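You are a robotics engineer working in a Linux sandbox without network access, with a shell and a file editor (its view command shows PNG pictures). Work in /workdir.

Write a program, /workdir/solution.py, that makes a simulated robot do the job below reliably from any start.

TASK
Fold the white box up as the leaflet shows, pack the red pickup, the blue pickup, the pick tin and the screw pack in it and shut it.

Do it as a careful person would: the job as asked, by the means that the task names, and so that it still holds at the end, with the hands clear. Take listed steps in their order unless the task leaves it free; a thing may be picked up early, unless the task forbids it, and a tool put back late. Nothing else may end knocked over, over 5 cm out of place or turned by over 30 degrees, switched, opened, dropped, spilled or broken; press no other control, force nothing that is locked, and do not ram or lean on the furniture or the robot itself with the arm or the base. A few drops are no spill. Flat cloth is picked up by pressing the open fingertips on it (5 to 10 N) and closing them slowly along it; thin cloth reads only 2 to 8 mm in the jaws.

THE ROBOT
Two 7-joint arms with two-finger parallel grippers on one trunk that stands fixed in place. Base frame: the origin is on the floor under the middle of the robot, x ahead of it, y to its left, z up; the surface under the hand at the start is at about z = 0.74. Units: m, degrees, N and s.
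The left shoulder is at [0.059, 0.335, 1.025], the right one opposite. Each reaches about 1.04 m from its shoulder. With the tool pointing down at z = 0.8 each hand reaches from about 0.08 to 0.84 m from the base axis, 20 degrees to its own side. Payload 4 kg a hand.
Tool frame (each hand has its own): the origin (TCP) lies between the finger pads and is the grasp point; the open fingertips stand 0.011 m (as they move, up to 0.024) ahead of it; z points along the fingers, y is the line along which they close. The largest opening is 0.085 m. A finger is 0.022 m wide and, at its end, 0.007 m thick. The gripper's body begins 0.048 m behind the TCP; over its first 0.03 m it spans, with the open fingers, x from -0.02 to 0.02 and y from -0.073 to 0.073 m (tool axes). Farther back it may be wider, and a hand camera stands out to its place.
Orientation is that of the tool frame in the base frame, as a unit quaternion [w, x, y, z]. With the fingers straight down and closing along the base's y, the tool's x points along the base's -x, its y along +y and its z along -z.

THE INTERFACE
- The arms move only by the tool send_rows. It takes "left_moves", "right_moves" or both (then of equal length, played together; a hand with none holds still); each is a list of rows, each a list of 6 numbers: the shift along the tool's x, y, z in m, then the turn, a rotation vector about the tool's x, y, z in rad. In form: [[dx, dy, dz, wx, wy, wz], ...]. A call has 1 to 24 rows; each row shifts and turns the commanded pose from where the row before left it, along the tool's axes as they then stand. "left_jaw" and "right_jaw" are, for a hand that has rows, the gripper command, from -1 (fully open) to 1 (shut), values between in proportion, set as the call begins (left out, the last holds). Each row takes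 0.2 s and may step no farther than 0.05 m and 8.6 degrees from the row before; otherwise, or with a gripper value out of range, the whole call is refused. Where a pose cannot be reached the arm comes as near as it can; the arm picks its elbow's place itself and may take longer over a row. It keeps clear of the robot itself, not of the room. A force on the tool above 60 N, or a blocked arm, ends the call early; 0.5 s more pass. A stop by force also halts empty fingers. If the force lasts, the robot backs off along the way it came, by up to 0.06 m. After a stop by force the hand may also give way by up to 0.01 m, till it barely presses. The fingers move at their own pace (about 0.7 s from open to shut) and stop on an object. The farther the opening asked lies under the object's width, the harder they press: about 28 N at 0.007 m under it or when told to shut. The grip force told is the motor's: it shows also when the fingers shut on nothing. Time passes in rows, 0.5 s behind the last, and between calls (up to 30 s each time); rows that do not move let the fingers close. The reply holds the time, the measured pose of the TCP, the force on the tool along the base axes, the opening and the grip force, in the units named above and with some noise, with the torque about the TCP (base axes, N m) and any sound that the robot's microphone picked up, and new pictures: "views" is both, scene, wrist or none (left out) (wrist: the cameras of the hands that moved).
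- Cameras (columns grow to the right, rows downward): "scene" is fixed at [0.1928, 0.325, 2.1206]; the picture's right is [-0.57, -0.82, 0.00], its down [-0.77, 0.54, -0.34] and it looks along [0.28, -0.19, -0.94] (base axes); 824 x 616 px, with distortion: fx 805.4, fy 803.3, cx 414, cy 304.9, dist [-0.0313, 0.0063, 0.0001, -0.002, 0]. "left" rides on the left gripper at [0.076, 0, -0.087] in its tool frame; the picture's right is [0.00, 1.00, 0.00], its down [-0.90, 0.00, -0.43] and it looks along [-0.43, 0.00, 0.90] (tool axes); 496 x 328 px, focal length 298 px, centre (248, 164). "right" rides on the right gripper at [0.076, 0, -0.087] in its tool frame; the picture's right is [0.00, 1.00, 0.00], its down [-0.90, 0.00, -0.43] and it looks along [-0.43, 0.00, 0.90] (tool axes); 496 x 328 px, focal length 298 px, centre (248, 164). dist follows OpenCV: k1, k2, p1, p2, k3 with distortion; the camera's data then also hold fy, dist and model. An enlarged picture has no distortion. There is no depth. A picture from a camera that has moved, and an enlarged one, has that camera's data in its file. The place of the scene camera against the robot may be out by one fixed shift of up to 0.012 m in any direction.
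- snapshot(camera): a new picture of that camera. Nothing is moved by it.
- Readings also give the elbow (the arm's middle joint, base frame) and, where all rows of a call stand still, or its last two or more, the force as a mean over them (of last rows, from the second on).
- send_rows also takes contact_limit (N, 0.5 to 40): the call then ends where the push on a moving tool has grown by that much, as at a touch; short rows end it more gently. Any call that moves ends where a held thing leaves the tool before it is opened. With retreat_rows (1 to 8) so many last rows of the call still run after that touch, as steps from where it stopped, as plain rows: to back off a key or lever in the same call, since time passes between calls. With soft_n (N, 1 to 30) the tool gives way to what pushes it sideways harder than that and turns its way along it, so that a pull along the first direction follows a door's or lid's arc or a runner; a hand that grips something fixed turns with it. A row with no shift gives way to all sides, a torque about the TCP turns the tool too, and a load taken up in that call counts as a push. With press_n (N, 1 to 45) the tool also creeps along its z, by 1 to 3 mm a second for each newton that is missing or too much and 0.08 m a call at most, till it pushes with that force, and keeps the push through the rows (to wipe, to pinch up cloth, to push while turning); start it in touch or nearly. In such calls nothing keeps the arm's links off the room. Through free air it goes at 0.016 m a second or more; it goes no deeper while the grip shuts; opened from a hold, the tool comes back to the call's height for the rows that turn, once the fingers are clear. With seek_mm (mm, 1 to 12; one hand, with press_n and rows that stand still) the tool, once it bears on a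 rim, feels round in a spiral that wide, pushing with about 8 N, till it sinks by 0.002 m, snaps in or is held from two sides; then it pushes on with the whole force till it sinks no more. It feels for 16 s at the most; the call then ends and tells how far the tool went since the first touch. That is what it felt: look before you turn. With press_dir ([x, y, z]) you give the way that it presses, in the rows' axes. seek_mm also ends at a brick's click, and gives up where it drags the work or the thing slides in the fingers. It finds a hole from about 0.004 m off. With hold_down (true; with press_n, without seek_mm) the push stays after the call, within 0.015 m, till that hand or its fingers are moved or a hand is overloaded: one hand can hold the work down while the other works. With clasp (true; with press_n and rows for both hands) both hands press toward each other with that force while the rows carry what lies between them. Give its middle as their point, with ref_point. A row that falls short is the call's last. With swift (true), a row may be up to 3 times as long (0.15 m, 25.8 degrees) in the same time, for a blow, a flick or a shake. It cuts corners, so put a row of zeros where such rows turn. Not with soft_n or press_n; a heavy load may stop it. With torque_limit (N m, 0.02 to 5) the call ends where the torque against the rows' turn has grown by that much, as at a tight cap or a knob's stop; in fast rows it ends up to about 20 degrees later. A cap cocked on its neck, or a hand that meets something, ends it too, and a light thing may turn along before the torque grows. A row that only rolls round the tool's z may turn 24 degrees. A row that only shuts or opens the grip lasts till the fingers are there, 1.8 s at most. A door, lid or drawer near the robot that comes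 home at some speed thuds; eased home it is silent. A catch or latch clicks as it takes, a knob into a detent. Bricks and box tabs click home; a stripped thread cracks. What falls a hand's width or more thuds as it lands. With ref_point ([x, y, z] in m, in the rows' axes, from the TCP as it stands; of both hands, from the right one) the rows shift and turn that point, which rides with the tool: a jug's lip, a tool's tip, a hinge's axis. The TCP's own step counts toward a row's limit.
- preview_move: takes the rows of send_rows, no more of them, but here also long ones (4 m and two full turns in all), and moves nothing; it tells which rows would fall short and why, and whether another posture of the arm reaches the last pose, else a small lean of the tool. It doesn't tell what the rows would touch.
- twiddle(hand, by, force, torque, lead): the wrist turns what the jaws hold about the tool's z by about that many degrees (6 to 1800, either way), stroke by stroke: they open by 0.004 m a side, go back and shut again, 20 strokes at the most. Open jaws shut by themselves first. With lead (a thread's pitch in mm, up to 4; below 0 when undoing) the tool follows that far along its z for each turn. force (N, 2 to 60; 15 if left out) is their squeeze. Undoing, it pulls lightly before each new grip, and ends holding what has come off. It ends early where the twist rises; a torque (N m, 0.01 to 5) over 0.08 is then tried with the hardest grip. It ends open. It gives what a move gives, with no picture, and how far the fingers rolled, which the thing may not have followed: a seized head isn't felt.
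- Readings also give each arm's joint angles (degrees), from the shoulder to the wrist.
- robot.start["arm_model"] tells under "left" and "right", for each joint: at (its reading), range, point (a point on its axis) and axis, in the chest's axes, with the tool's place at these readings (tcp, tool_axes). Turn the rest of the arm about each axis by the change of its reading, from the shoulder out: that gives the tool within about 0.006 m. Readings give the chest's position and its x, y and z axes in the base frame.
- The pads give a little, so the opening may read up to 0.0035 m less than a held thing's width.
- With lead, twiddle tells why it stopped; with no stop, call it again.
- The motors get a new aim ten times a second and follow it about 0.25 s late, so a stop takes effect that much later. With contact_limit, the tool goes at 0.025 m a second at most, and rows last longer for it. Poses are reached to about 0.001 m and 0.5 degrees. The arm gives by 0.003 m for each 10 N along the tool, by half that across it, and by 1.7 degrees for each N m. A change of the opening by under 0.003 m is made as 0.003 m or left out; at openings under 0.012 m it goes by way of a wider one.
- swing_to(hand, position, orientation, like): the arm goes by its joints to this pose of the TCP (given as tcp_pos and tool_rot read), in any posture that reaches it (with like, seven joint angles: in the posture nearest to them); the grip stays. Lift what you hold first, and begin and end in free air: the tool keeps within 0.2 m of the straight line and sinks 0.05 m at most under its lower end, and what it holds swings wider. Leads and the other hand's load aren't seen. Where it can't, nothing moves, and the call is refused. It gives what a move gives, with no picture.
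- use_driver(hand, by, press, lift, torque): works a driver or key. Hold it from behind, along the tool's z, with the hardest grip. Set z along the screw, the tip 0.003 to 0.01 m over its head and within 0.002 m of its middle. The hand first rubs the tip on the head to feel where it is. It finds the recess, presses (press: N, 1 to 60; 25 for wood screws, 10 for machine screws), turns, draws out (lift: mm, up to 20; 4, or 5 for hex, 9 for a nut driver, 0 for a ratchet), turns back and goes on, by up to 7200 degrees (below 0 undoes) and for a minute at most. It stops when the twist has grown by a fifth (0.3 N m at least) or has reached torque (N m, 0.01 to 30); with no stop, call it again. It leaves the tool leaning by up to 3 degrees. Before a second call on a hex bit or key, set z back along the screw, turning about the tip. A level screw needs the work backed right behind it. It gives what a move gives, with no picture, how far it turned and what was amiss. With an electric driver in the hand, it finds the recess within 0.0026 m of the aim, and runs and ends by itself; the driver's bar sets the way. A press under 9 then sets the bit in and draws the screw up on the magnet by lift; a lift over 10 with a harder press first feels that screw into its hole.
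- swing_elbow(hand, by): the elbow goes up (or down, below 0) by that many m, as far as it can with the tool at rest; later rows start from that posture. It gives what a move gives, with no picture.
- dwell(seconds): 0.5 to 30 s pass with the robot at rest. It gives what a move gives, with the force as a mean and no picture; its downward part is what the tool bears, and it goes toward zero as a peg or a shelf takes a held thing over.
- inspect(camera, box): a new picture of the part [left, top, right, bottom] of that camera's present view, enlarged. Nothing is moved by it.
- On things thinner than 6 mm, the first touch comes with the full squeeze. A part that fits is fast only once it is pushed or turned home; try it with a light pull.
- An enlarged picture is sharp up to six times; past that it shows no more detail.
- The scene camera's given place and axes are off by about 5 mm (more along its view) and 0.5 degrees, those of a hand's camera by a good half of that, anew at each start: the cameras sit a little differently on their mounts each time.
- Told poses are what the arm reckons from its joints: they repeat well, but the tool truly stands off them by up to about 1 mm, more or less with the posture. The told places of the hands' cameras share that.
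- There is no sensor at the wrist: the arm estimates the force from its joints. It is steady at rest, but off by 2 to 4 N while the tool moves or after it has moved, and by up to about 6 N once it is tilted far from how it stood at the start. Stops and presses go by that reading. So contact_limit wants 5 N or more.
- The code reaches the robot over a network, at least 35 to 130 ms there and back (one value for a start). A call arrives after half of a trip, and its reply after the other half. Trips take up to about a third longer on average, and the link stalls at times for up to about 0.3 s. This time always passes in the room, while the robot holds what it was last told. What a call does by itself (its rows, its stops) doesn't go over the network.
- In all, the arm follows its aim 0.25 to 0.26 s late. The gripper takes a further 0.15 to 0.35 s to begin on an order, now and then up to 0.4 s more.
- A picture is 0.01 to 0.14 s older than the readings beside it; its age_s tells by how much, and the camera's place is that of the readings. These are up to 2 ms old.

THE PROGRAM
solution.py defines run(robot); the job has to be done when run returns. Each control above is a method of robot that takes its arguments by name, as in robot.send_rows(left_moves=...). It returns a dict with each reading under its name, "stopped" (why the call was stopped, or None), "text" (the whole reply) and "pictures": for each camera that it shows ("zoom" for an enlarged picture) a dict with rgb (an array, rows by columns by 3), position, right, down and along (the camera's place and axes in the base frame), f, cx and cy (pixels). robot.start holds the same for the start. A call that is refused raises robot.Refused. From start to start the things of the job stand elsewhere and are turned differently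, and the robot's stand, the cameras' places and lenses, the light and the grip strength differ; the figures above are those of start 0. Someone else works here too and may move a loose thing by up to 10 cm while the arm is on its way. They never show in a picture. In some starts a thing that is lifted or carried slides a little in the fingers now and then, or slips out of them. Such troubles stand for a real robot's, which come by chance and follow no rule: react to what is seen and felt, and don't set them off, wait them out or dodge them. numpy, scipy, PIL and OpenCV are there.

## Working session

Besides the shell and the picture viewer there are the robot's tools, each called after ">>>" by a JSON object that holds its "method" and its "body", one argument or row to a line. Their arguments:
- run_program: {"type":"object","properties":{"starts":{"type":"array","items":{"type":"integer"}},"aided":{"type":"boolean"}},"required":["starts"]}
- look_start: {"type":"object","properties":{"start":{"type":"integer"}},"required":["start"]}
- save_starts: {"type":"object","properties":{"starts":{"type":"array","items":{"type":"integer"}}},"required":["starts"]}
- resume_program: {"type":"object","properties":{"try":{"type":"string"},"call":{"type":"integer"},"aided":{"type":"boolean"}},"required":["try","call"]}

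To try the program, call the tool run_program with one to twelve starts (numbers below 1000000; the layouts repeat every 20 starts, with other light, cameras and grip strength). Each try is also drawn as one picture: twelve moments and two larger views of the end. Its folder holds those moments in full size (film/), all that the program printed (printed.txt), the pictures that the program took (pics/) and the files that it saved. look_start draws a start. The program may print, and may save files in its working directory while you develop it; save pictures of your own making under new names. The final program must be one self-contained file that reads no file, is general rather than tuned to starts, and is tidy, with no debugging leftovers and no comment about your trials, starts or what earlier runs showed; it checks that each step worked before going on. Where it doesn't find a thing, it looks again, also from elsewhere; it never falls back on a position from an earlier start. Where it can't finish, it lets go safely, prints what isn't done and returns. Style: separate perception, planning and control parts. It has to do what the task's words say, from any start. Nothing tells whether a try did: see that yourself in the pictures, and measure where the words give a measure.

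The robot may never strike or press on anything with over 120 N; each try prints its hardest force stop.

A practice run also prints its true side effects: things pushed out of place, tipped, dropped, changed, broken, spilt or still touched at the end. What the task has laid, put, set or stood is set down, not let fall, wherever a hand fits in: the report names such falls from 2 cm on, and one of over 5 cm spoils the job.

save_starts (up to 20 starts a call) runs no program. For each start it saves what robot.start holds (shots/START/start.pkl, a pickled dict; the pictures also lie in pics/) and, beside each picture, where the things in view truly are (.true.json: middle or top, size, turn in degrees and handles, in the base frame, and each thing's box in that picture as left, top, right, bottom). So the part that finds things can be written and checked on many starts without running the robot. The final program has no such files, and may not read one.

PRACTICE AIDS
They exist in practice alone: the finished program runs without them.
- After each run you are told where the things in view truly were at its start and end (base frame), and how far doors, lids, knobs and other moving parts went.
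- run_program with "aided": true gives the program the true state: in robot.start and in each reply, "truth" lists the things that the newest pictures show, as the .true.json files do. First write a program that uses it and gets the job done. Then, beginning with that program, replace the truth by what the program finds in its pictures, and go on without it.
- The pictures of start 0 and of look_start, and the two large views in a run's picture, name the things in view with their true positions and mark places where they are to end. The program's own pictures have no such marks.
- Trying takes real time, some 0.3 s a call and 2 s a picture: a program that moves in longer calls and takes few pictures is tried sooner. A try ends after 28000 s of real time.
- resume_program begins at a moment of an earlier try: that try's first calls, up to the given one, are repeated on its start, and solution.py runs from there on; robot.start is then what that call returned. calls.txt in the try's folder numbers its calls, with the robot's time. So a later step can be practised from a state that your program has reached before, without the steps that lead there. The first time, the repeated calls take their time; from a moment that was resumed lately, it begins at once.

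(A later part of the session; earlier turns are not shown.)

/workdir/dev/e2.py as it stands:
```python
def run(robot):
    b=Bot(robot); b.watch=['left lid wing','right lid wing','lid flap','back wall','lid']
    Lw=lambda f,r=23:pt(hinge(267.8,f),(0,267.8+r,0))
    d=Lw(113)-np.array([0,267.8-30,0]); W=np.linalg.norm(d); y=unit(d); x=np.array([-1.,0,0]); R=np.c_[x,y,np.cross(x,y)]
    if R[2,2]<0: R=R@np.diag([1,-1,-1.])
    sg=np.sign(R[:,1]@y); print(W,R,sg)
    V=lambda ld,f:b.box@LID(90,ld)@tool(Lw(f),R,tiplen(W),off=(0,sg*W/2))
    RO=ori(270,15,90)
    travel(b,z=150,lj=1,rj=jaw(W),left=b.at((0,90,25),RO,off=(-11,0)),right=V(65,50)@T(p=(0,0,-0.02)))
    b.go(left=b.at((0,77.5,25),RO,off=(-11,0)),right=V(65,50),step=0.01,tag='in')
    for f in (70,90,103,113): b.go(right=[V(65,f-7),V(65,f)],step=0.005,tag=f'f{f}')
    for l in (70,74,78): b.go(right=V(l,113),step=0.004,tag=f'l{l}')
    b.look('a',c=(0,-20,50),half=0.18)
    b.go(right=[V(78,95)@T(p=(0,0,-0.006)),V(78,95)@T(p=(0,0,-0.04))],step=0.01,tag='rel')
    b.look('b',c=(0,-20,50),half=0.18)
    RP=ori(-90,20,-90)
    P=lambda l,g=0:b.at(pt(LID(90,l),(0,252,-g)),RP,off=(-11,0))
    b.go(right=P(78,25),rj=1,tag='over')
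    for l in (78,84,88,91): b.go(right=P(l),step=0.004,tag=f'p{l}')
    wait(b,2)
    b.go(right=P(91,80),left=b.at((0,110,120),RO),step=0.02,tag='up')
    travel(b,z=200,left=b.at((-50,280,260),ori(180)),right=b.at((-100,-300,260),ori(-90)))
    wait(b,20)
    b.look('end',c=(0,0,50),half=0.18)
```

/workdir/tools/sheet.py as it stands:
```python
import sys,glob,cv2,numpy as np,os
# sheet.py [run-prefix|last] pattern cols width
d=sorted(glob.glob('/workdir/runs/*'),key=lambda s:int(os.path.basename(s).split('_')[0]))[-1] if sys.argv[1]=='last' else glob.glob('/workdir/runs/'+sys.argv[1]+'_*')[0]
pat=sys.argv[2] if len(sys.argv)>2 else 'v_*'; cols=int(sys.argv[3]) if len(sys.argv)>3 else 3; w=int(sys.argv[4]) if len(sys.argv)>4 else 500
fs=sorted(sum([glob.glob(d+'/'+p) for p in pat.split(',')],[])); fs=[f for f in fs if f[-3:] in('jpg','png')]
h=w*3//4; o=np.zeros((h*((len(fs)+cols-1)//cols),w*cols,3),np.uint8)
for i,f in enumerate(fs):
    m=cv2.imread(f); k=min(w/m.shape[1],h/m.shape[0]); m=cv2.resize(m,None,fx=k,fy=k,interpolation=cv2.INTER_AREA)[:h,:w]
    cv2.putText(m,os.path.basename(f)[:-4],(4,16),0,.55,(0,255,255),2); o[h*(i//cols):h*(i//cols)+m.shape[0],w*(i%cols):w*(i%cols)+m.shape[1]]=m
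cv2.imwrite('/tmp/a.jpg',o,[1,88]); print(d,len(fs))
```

```bash
cd /workdir && ./pr . 330 | sed 's/ lid wing//g;s/lid wing//g' ; python3 tools/sheet.py last 'v_*' 3 550
```

```text
32.286368709750285 [[-1.      0.      0.    ]
 [ 0.     -0.6936 -0.7204]
 [ 0.     -0.7204  0.6936]] -1.0
1 travel l [-0.4 100.8 20.9] e[-0.4 0.1 -1.2] 0.2d F[-0.2 1.3 0.3] E0.27 | r [0.3 -66.1 125.0] e[0.3 0.1 -0.5] 0.1d F[0.0 -0.3 -0.5] w31.9  l.=88 r.=87 lid flap=60 back wall=90 lid=65
2 in l [-0.5 88.2 20.8] e[-0.5 0.1 -1.4] 0.3d F[-1.1 1.9 1.8] E0.26 | r [-0.1 -58.6 106.3] e[-0.1 0.4 -0.5] 0.1d F[-1.3 1.2 -1.0] w31.9  l.=88 r.=87 lid flap=60 back wall=90 lid=65
3 f70 r [-0.2 -54.7 100.4] e[-0.2 0.2 0.4] 0.1d F[0.2 -0.3 0.4] w31.9  l.=88 r.=87 lid flap=68 back wall=90 lid=65
4 f90 r [-0.1 -49.2 95.2] e[-0.1 -0.6 0.2] 0.2d F[-0.8 -2.8 1.0] w32.4  l.=88 r.=87 lid flap=87 back wall=90 lid=65
5 f103 r [-0.1 -44.7 93.7] e[-0.1 -0.9 0.6] 0.2d F[-1.7 -4.6 0.8] w32.4  l.=88 r.=87 lid flap=99 back wall=90 lid=65
6 f113 r [-0.1 -41.1 92.7] e[-0.1 -1.3 0.4] 0.4d F[-1.9 -4.9 0.8] w32.4  l.=88 r.=87 lid flap=106 back wall=89 lid=66
7 l70 r [0.4 -43.6 82.6] e[0.4 -0.5 0.7] 0.3d F[1.3 -1.5 1.3] w32.9  l.=88 r.=87 lid flap=106 back wall=89 lid=71
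8 l74 r [0.0 -45.8 73.7] e[0.0 -0.7 0.2] 0.2d F[0.3 -2.7 1.0] w32.9  l.=88 r.=87 lid flap=105 back wall=88 lid=75
9 l78 r [0.0 -46.7 65.7] e[0.0 -0.3 0.7] 0.2d F[0.4 -1.9 1.5] w32.9  l.=88 r.=87 lid flap=106 back wall=88 lid=79
    {'lid flap': 105.6, 'back wall': 88.0, 'wall top': 79.6, 'inner wall': 99.4, 'front wall': 89.5, 'r.back ear': 89.4, 'l.back ear': 89.5, 'lid': 79.1, 'r.front ear': 89.6, 'l.front ear': 89.6, 'l.': 87.8} [([0.508, 0.147, 0.741], -2.0, 0)]
11 rel r [0.2 -75.9 98.3] e[0.2 0.1 -0.0] 0.3d F[-0.4 1.3 0.4] w31.9  r.=87 lid flap=94 back wall=88 lid=79
    {'back wall': 88.1, 'lid flap': 94.3, 'r.back ear': 89.4, 'l.back ear': 89.5, 'wall top': 79.6, 'lid': 78.9, 'inner wall': 99.4, 'front wall': 89.5, 'r.front ear': 89.6, 'l.front ear': 89.6, 'r.': 87.1} [([0.507, 0.146, 0.741], -2.0, 0)]
13 over r [-0.1 -31.2 105.4] e[-0.1 0.6 -0.5] 0.3d F[0.9 0.3 0.9]  l.=88 r.=87 lid flap=94 back wall=88 lid=79
14 p78 r [0.6 -36.4 82.9] e[0.6 0.7 1.4] 0.3d F[2.9 1.5 1.3]  r.=87 lid flap=94 back wall=88 lid=80
15 p84 r [0.4 -39.0 68.7] e[0.4 0.3 0.3] 0.1d F[0.6 0.6 -0.3]  r.=87 lid flap=92 back wall=88 lid=86
16 p88 r [0.0 -39.6 60.0] e[0.0 0.4 0.5] 0.2d F[-0.1 -0.5 0.3]  r.=88 lid flap=90 back wall=88 lid=90
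17 p91 r [-0.1 -39.9 53.8] e[-0.1 0.3 0.9] 0.2d F[-0.2 -0.1 1.8]  r.=88 lid flap=87 back wall=88 lid=92
18 held l [-0.5 87.8 21.1] e[-0.5 -0.3 -1.0] 0.2d F[-2.0 0.4 2.2] E0.26 | r [-0.1 -39.9 53.4] e[-0.1 0.3 0.5] 0.2d F[-0.1 0.5 1.5]  r.=88 lid flap=87 back wall=88 lid=92
19 up l [-1.1 110.0 119.1] e[-1.1 0.0 -0.9] 0.2d F[0.1 0.3 1.1] E0.27 | r [0.4 -41.8 133.2] e[0.4 -0.2 0.3] 0.2d F[-0.8 0.5 -0.6]  r.=88 lid flap=87 back wall=88 lid=93
20 travel l [-50.2 280.1 259.1] e[-0.2 0.1 -0.9] 0.3d F[0.7 -1.9 1.9] E0.34 | r [-100.2 -299.2 260.0] e[-0.2 0.8 0.0] 0.3d F[1.6 -0.1 -0.8]  lid flap=87 back wall=88
21 held l [-50.2 280.0 258.9] e[-0.2 -0.0 -1.1] 0.1d F[0.8 -1.7 1.8] E0.34 | r [-100.1 -298.9 259.9] e[-0.1 1.1 -0.1] 0.3d F[1.7 -0.1 -0.9]  lid flap=87 back wall=88
    {'l.back ear': 89.5, 'back wall': 88.1, 'wall top': 79.6, 'l.front ear': 89.6, 'r.back ear': 89.7, 'front wall': 89.5, 'inner wall': 99.4, 'lid flap': 87.3} [([0.507, 0.146, 0.741], -2.0, 0)]
/workdir/runs/042_start2 3
```

```bash
cd /workdir; cp dev/e2.py dev/e_tuck.py; ls -la . dev tools; ls runs
```

```text
.:
total 68
drwxr-xr-x  9 agent agent  4096 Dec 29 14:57 .
drwxr-xr-x 22 root  root   4096 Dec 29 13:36 ..
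drwxr-xr-x  2 agent agent  4096 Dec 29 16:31 __pycache__
drwxr-xr-x  2 agent agent  4096 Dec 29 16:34 dev
-rwxr-xr-x  1 agent agent    94 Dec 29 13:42 mk
drwxr-xr-x  2 agent agent  4096 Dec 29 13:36 pics
-rwxr-xr-x  1 agent agent   252 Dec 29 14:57 pr
drwxr-xr-x 43 agent agent  4096 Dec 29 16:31 runs
drwxr-xr-x 22 agent agent  4096 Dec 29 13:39 shots
-rw-r--r--  1 agent agent 15930 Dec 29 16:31 solution.py
drwxr-xr-x  3 agent agent  4096 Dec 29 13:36 start0
drwxr-xr-x  2 agent agent  4096 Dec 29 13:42 tools

dev:
total 52
drwxr-xr-x 2 agent agent 4096 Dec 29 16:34 .
drwxr-xr-x 9 agent agent 4096 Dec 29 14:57 ..
-rw-r--r-- 1 agent agent 1512 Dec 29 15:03 e1.py
-rw-r--r-- 1 agent agent 1393 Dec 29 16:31 e2.py
-rw-r--r-- 1 agent agent 1657 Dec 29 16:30 e_close.py
-rw-r--r-- 1 agent agent 1290 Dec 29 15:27 e_front.py
-rw-r--r-- 1 agent agent 1156 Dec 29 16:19 e_lid.py
-rw-r--r-- 1 agent agent 1428 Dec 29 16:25 e_pack.py
-rw-r--r-- 1 agent agent 1393 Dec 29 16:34 e_tuck.py
-rw-r--r-- 1 agent agent 7517 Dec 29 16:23 lib.py
-rw-r--r-- 1 agent agent 7020 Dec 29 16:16 steps.py

tools:
total 24
drwxr-xr-x 2 agent agent 4096 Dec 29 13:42 .
drwxr-xr-x 9 agent agent 4096 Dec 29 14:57 ..
-rw-r--r-- 1 agent agent  987 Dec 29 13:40 geo.py
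-rw-r--r-- 1 agent agent  849 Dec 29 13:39 ov.py
-rw-r--r-- 1 agent agent 1174 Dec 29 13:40 rect.py
-rw-r--r-- 1 agent agent  922 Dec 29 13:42 sheet.py
002_start2
003_start2
004_start2
005_start2
006_start2
007_start2
008_start2
009_start2
010_start2
011_start2
012_start2
013_start2
014_start2
015_start2
016_start2
017_start2
018_start2
019_start2
020_start2
021_start2
022_start2
023_start2
024_start2
025_start2
026_start2
027_start2
028_start2
029_start2
030_start2
031_start2
032_start2
033_start2
034_start2
035_start2
036_start2
037_start2
038_start2
039_start2
040_start2
041_start2
042_start2
```

```bash
cd /workdir; cat mk pr; cat dev/lib.py; cat dev/steps.py
```

```text
#!/bin/bash
cd /workdir; cat dev/lib.py "$@" > solution.py; python3 -m py_compile solution.py
#!/bin/bash
d=$(ls -d /workdir/runs/* | sort -V | tail -1); cut -c1-${2:-200} $d/log.txt | sed 's/stopped in row \([0-9]*\) ([a-z ]*): the force on the tool changed by[a-z ]\{0,9\}/STOP\1 /; s/left /l./g; s/right /r./g; s/ w0.0//g' | grep -E "${1:-.}"
import re, numpy as np, pickle, cv2
from scipy.spatial.transform import Rotation as Rot
np.set_printoptions(suppress=True, linewidth=200, precision=4)
def unit(v):
    v=np.asarray(v,float); return v/np.linalg.norm(v)
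def T(R=np.eye(3),p=(0,0,0)):
    M=np.eye(4); M[:3,:3]=R; M[:3,3]=p; return M
def rot(axis,deg): return Rot.from_rotvec(unit(axis)*np.radians(deg)).as_matrix()
def rx(d): return rot((1,0,0),d)
def ry(d): return rot((0,1,0),d)
def rz(d): return rot((0,0,1),d)
DOWN=np.diag([-1.,1,-1])
def ori(spin=0,lean=0,toward=0):
    """spin: CCW from camera-toward-robot; lean: wrist leans by that to azimuth toward"""
    a=np.radians(toward)
    return rot((-np.sin(a),np.cos(a),0),lean)@rz(spin)@DOWN
def mpose(r,h):
    q=r[h+'_tool_rot']; return T(Rot.from_quat([q[1],q[2],q[3],q[0]]).as_matrix(),r[h+'_tcp_pos'])
def interp(A,B,t,tip=0.024):
    w=Rot.from_matrix(A[:3,:3].T@B[:3,:3]).as_rotvec()
    R=A[:3,:3]@Rot.from_rotvec(w*t).as_matrix()
    p=(A[:3,3]+A[:3,2]*tip)*(1-t)+(B[:3,3]+B[:3,2]*tip)*t
    return T(R,p-R[:,2]*tip)
def row(A,B):
    D=np.linalg.inv(A)@B
    return [float(x) for x in np.r_[D[:3,3],Rot.from_matrix(D[:3,:3]).as_rotvec()]]
def hand_boxes(w):
    o=w/2; t=24-13*(w/85)**2
    B=[(-11,11,o,o+11.5,t-40,t),(-11,11,-o-11.5,-o,t-40,t),(-13.5,13.5,-30-o,30+o,-35,t-40),(-19,19,-max(60,30+o),max(60,30+o),-70,-35),(-19,19,-40,40,-96,-70),(-35,35,-35,35,-200,-96),(-44,44,-44,44,-350,-200),
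       (64,98,-12,12,-116,-84),(35,82,-45,45,-161,-136),(-55,-32,-12,12,-119,-81)]
    return np.array(B,float).reshape(-1,3,2)
def box_points(B):
    out=[]
    for b in B:
        g=np.stack(np.meshgrid(*[np.linspace(lo,hi,max(2,int((hi-lo)/14)+2)) for lo,hi in b],indexing='ij'),-1).reshape(-1,3)
        out.append(g[((g==b[:,0])|(g==b[:,1])).sum(1)>=2])
    return np.concatenate(out)
def gap_to(P,B):
    d=np.maximum(B[None,:,:,0]-P[:,None],P[:,None]-B[None,:,:,1])
    return np.where(d.max(2)>0,np.linalg.norm(np.maximum(d,0),axis=2),d.max(2))
def clearance(Ma,wa,Mb,wb):
    A,B=hand_boxes(wa),hand_boxes(wb); out=[]
    for M,X,Y in((np.linalg.inv(Mb)@Ma,A,B),(np.linalg.inv(Ma)@Mb,B,A)):
        out.append(gap_to(box_points(X)@M[:3,:3].T+M[:3,3]*1000,Y).min())
    return min(out)
import builtins
def print(*a,**k):
    with open('log.txt','a') as f: builtins.print(*a,file=f,**k)
class Bot:
    def __init__(s,robot):
        s.r=robot; s.last=robot.start; s.cmd={h:mpose(s.last,h) for h in('left','right')}; s.truth={}; s.n=0; s.note(robot.start); s.verbose=True; s.watch=[]; s.least=-4
        s.scene=s.note(robot.snapshot(camera='scene'))['pictures']['scene']; s.true_box()
    def note(s,r):
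        if 'left_tcp_pos' in r: s.last=r
        for t in r.get('truth') or []: s.truth[t['name']]=t
        s.fresh=[t['name'] for t in r.get('truth') or []]
        return r
    def unload(s,h,d):
        s.cmd[h][:3,3]+=s.box[:3,:3]@np.array(d)/1000
    def true_box(s):
        b=s.truth['white box']; s.box=T(rz(b['yaw']),[b['centre'][0],b['centre'][1],0.740])
    def at(s,p,R,tip=0.024,off=(0,0)):
        """tool pose with the tip point (tool x,y offsets mm) at p (mm, box frame)"""
        return s.box@T(R,np.array(p)/1000-R@np.array([off[0]/1000,off[1]/1000,tip]))
    def tip(s,h,cmd=False,tip=0.024):
        M=np.linalg.inv(s.box)@(s.cmd[h] if cmd else mpose(s.last,h)); return (M[:3,3]+M[:3,2]*tip)*1000
    def force(s,h): return s.box[:3,:3].T@np.array(s.last[h+'_wrist_force'])
    def log(s,tag,hs=('left','right')):
        f=lambda v:'['+' '.join(f'{x:.1f}' for x in v)+']'
        print(s.n,tag,' | '.join(f"{h[0]} {f(s.tip(h))} e{f(s.tip(h)-s.tip(h,True))} {np.degrees(np.linalg.norm(row(s.cmd[h],mpose(s.last,h))[3:])):.1f}d F{f(s.force(h))} w{s.last[h+'_width']*1000:.1f}"+(f" E{s.last['left_elbow'][1]:.2f}" if h=='left' else '') for h in hs), (s.last['stopped'] or '')[:70], *[l for l in s.last['text'].split('\n') if re.search('sound|heard|click|thud',l)], *[f"{n}={s.truth['white box '+n]['now']:.0f}" for n in s.watch if 'white box '+n in s.fresh])
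    def go(s,left=None,right=None,step=0.04,turn=8,tag='',lj=None,rj=None,**kw):
        W={h:(w if isinstance(w,list) else [w]) for h,w in(('left',left),('right',right)) if w is not None}
        n=max(len(w) for w in W.values())
        for w in W.values(): w+= [w[-1]]*(n-len(w))
        P={h:[s.cmd[h]] for h in W}
        for i in range(n):
            k=1
            for h in W:
                d=row(P[h][-1],W[h][i]); k=max(k,int(np.ceil(np.linalg.norm(d[:3])/step-1e-6)),int(np.ceil(np.degrees(np.linalg.norm(d[3:]))/turn-1e-6)))
            for h in W:
                A=P[h][-1]; P[h]+=[interp(A,W[h][i],(j+1)/k) for j in range(k)]
        N=len(next(iter(P.values())))-1
        wd={h:(s.last[h+'_width']*1000 if j is None else (1-j)*42.6) for h,j in(('left',lj),('right',rj))}
        at=lambda h,i:P[h][i] if h in P else mpose(s.last,h)
        c=[clearance(at('left',i),wd['left'],at('right',i),wd['right']) for i in range(1,N+1,max(1,N//12))]
        if min(c)<12: print('CLEAR',tag,np.round(c))
        if min(c)<s.least: raise RuntimeError('hands would collide '+tag)
        for a in range(0,N,24):
            b=min(N,a+24); args=dict(kw)
            for h in W: args[h+'_moves']=[row(P[h][i],P[h][i+1]) for i in range(a,b)]
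            if lj is not None: args['left_jaw']=lj
            if rj is not None: args['right_jaw']=rj
            r=s.note(s.r.send_rows(**args)); s.n+=1
            for h in W: s.cmd[h]=P[h][b]
            if r['stopped'] and 'held thing' in r['stopped']: print('LEFT-TOOL stop',r['stopped'][:200])
            if r['stopped'] or 'press_n' in kw:
                m=re.search(r'row (\d+)',r['stopped'] or '')
                for h in W:
                    M=mpose(r,h)
                    if m and 'press_n' not in kw:
                        i=a+int(m.group(1))-1; A,B=P[h][i],P[h][i+1]; d=B[:3,3]-A[:3,3]
                        s.cmd[h]=interp(A,B,(M[:3,3]-A[:3,3])@d/(d@d) if d@d>1e-10 else 0)
                    else: s.cmd[h][:3,3]=M[:3,3]
                if s.verbose: s.log(tag,list(W))
                if re.search('passed its limit|blocked',r['stopped'] or ''): raise RuntimeError(r['stopped'])
                return r
            for h in W:
                d=row(s.cmd[h],mpose(r,h))
                if np.linalg.norm(d[:3])>0.03 or np.linalg.norm(d[3:])>0.12:
                    s.log(tag,list(W)); print(r['text'][:600]); raise RuntimeError('off path '+tag)
        if s.verbose: s.log(tag,list(W))
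        return r
    def angles(s):
        print('   ',{n[10:]:s.truth[n]['now'] for n in s.fresh if 'now' in s.truth[n]}, [(s.truth[n]['centre'],s.truth[n]['yaw'],s.truth[n]['tilt']) for n in s.fresh if n=='white box'])
    def look(s,name=None,cam='scene',half=0.22,c=(0,0,0)):
        if cam=='scene':
            p=s.r.start['pictures'].get('scene') if hasattr(s,'scene')==False else s.scene
            if p is None: p=s.r.snapshot(camera='scene')['pictures']['scene']; s.n+=1
            s.scene=p
            d=(s.box@np.r_[np.array(c)/1000,1])[:3]-p['position']; z=d@p['along']; u=p['cx']+p['f']*(d@p['right'])/z; v=p['cy']+p['f']*(d@p['down'])/z; k=p['f']*half/z
            r=s.r.inspect(camera='scene',box=[int(max(0,u-k)),int(max(0,v-k*.75)),int(min(823,u+k)),int(min(615,v+k*.75))]); pic=r['pictures']['zoom']
        else:
            r=s.r.snapshot(camera=cam); pic=r['pictures'][cam]
        s.note(r); s.n+=1
        if name: cv2.imwrite(f'v_{s.n:03d}_{name}.jpg',pic['rgb'][...,::-1])
        s.angles(); return pic
S=np.sin; C=np.cos; rad=np.radians
def sind(a): return np.sin(rad(a))
def cosd(a): return np.cos(rad(a))
def spin_of(M):
    z=M[:3,2]; ax=np.cross(z,[0,0,-1]); n=np.linalg.norm(ax)
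    R=(Rot.from_rotvec(ax/n*np.arctan2(n,-z[2])).as_matrix() if n>1e-9 else np.eye(3))@M[:3,:3]
    return np.degrees(np.arctan2(-R[1,0],-R[0,0]))
def wrap_spin(h,s): return (s+20)%360-20 if h=='left' else (s-60)%360-300
def travel(b,lj=None,rj=None,z=130,tag='travel',**goal):
    """up, across (spinning the allowed way), down"""
    W={}
    for h,G in goal.items():
        A=b.cmd[h]; ta=A[:3,3]+A[:3,2]*.024; tg=G[:3,3]+G[:3,2]*.024
        H=max(0.74+z/1000,min(ta[2],tg[2]))
        A1=A.copy(); A1[2,3]+=max(0,H-ta[2]); G1=G.copy(); G1[2,3]+=max(0,H-tg[2])
        s0,s1=wrap_spin(h,spin_of(A)),wrap_spin(h,spin_of(G))
        G0=G1.copy(); G0[:3,:3]=G1[:3,:3]@rz(s1-s0)
        mid=[]
        for t in (.25,.5,.75,1):
            M=interp(A1,G0,t); M[:3,:3]=M[:3,:3]@rz(-(s1-s0)*t); mid.append(M)
        W[h]=[A1]+mid+[G]
    return b.go(**W,lj=lj,rj=rj,tag=tag)
def shift(b,h,d):
    M=b.cmd[h].copy(); M[:3,3]+=b.box[:3,:3]@np.array(d)/1000; return M
def hold(b,h,xy,R,n=35,z0=3):
    f0=b.force(h)[2]
    b.go(**{h:b.at((*xy,z0-8),R)},contact_limit=6,step=0.002,tag='touch')
    b.go(**{h:shift(b,h,(0,0,-8))},step=0.003,tag='press')
    f=b.force(h)[2]-f0
    b.go(**{h:shift(b,h,(0,0,-np.clip(8*(n/max(f,8)-1),-4,20)))},step=0.003,tag='press')
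def support(R,m,D=20):
    """offset (mm) from the tip to the finger's farthest point along m, over its first D mm"""
    P=np.array([[x,y*w,-d] for x in(-11,11) for y in(-1,1) for w,d in((7,0),(11.5,5),(11.5,D))])@R.T
    return (P@m).max()
def side(b,sg,w,o,RW,RO):
    y=0
    travel(b,lj=1,rj=1,**{o:b.at((-sg*35,y,18),RO),w:b.at((sg*152,y,10),RW)})
    b.go(**{w:b.at((sg*152,y,-5),RW)},contact_limit=6,step=0.002,tag='table')
    z=b.tip(w)[2]
    hold(b,o,(-sg*35,y),RO,38)
    x=145
    arc=lambda a,pre:b.at((sg*(x-48.5+(48.5-pre)*cosd(a)),y,z+(48.5-pre)*sind(a)),RW)
    H0=b.cmd[o].copy(); H1=shift(b,o,(sg*8,0,0))
    b.go(**{w:[arc(0,0),arc(0,13)],o:[H0,H1]},step=0.003,tag='load')
    x=sg*b.tip(w)[0]
    b.go(**{w:[arc(a,13) for a in (5,10,15,20,25,30,35,40)]+[arc(40,13)]*8},step=0.003,tag='lift')
    b.go(**{w:[arc(40,-6),b.at((sg*(x+6),y,z+25),RW),b.at((sg*(x+6),y,z+2),RW)],o:[H0]},step=0.01,tag='rel')
    H=86.5
    def P(a,r=36):
        if a<90: return b.at((sg*(H+48.5*cosd(a)+1.5*sind(a)+11-np.interp(a,[15,40,80],[10,8,0])),y,max(z+2,1.5+48.5*sind(a)-13)),RW)
        return b.at((sg*(H+r*cosd(a)+1.5*sind(a)+11),y,1.5+r*sind(a)-1.5*cosd(a)),RW)
    b.go(**{w:[P(a) for a in range(15,46,10)]},step=0.005,tag='fold')
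    b.go(**{w:[P(a) for a in range(57,148,10)]},step=0.007,tag='fold')
    b.note(b.r.dwell(seconds=5)); b.n+=1; b.log('held',[w])
    b.go(**{w:[P(120),P(100),b.at((sg*118,y,38),RW),b.at((sg*118,y,70),RW)]},step=0.01,tag='rel')
def ear(b,sg,end,w,R,s=82,top=140,r=40):
    u=np.array([sg*cosd(s),0,sind(s)]); nin=np.array([-sg*sind(s),0,cosd(s)]); e0=np.array([0,end,0.])
    def P(a,gap=0):
        d=e0*cosd(a)+nin*sind(a); m=-e0*sind(a)+nin*cosd(a)
        p=np.array([sg*86.5,end*73.2,1.5])+u*27+d*r
        return b.at(p-m*(1.5+gap+support(R,m)),R)
    travel(b,z=75,**{w:P(-5,5)})
    b.go(**{w:[P(a) for a in range(0,top+1,10)]},step=0.008,tag='ear')
    b.note(b.r.dwell(seconds=5)); b.n+=1; b.log('held',[w])
    G=P(65); G[2,3]+=0.04
    b.go(**{w:[P(a) for a in range(top-15,64,-15)]+[P(65),G]},step=0.012,tag='rel')
def chain(f,t,i,r):
    d=lambda a:np.array([0,-cosd(a),sind(a)])
    a=f+t+i
    return np.array([0,-76.5,1.5])+48.2*d(f)+7*d(f+t)+r*d(a), np.array([0,sind(a),cosd(a)])
def jaw(w): return float(np.clip(1-2*w/85.3,-1,1))
def tiplen(w): return (24-(56.8-np.sqrt(57**2-(w/2-5)**2))*0.94)/1000
def flat(b,H,u,L,w,o,hxy,RW,RO,top,r=30):
    """fold a flat flap: hinge point H (xy), outward unit u, length L"""
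    H=np.array(H,float); u=np.array(u,float)
    A=lambda d,z:b.at((*(H+u*d),z),RW)
    travel(b,lj=1,rj=1,z=110,**{o:b.at((*hxy,18),RO),w:A(L+17,10)})
    b.go(**{w:A(L+17,-5)},contact_limit=6,step=0.002,tag='table')
    z=b.tip(w)[2]
    hold(b,o,hxy,RO,38)
    x=L+10
    arc=lambda a,pre:A(x-L+(L-pre)*cosd(a),z+(L-pre)*sind(a))
    H0=b.cmd[o].copy(); H1=shift(b,o,(*(u*8),0))
    b.go(**{w:[arc(0,0),arc(0,13)],o:[H0,H1]},step=0.003,tag='load')
    x=(b.tip(w)[:2]-H)@u
    b.go(**{w:[arc(a,13) for a in (5,10,15,20,25,30,35,40,45)]+[arc(45,13)]*8},step=0.003,tag='lift')
    b.go(**{w:[arc(45,-6),A(x+6,z+25),A(x+6,z+2)],o:[H0]},step=0.01,tag='rel')
    def P(a):
        if a<90: return A(L*cosd(a)+1.5*sind(a)+11-np.interp(a,[15,40,80],[10,8,0]),max(z+2,1.5+L*sind(a)-(L-r)))
        return A(r*cosd(a)+1.5*sind(a)+11,1.5+r*sind(a)-1.5*cosd(a))
    b.go(**{w:[P(a) for a in range(15,46,10)]},step=0.005,tag='fold')
    b.go(**{w:[P(a) for a in range(55,126,10)]},step=0.007,tag='fold')
    for a in range(135,top+1,10): b.go(**{w:[P(a-5),P(a)]},step=0.007,tag=f'fold{a}')
    b.note(b.r.dwell(seconds=5)); b.n+=1; b.log('held',[w])
    b.go(**{w:[P(a) for a in range(top-15,89,-15)]+[A(30,r),A(30,70)]},step=0.01,tag='rel')
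def unhold(b,h):
    b.go(**{h:shift(b,h,(0,0,45))},step=0.01,tag='up'); b.cmd[h]=mpose(b.last,h)
def about(b,M,y,z,deg):
    P=b.box@T(p=(0,y/1000,z/1000)); return P@T(rx(deg))@np.linalg.inv(P)@M
def elbow(b,h='left',by=0.4):
    e=b.last[h+'_elbow']; r=b.note(b.r.swing_elbow(hand=h,by=by)); b.n+=1; print(b.n,'elbow',e,r[h+'_elbow'],r[h+'_joint angles'],r['stopped'])
def TM(R=np.eye(3),p=(0,0,0)): return T(R,np.array(p,float)/1000)
def turn(p,axis,deg): return TM(p=p)@T(rot(axis,deg))@TM(p=-np.array(p,float))
def hinge(y,deg): return turn((0,y,1.5),(1,0,0),deg)
def LID(bw,ld=0): return hinge(76.6,bw)@hinge(124.9,ld)
def WING(sg,a): return turn((sg*81.5,0,1.5),(0,-sg,0),a)
def pt(M,p): return (M@np.r_[np.array(p)/1000,1])[:3]*1000
def tool(p,R,tip=0.024,off=(0,0)): return T(R,np.array(p)/1000-R@np.array([off[0]/1000,off[1]/1000,tip]))
def wait(b,s,tag='held',hs=('left','right')):
    b.note(b.r.dwell(seconds=s)); b.n+=1; b.log(tag,hs)
def scoop(b,x,edge,depth,skew,a0,W=50,tilt=0):
    """left hand: lift the lid by its upper edge and pinch it; returns the grip in the flat blank's frame"""
    R=rz(skew)@np.array([[1,0,0],[0,0,-1],[0,1,0.]])
    G=tool(np.array([x,edge,1.5])+R[:,2]*depth,R)
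    K=lambda a:turn((0,-78,0),(1,0,0),tilt*np.clip((50-a)/35,0,1))
    def P(a,gap=0):
        Rl=rx(max(a,70))@R
        return b.box@tool(pt(K(a)@LID(a),(x,edge,1.5))+[0,gap,0],Rl,tip=0.024-depth/1000,off=(0,-W/2))
    H0=np.linalg.inv(b.box)@b.cmd['right']
    H=lambda a:b.box@K(a)@H0
    if tilt: b.go(right=H(a0),step=0.005,turn=3,tag='tilt')
    A=P(a0,12); up=A@T(p=(0,0,-0.05))
    travel(b,z=150,lj=jaw(W),left=up)
    b.go(left=A,tag='down')
    aa=np.linspace(a0,70,int((70-a0)/6)+1)
    b.go(left=[P(a) for a in aa]+[b.box@LID(79)@G],right=[H(a) for a in aa],step=0.02,tag='scoop')
    b.go(left=[b.cmd['left']]*5,lj=1,tag='pinch')
    return G
```

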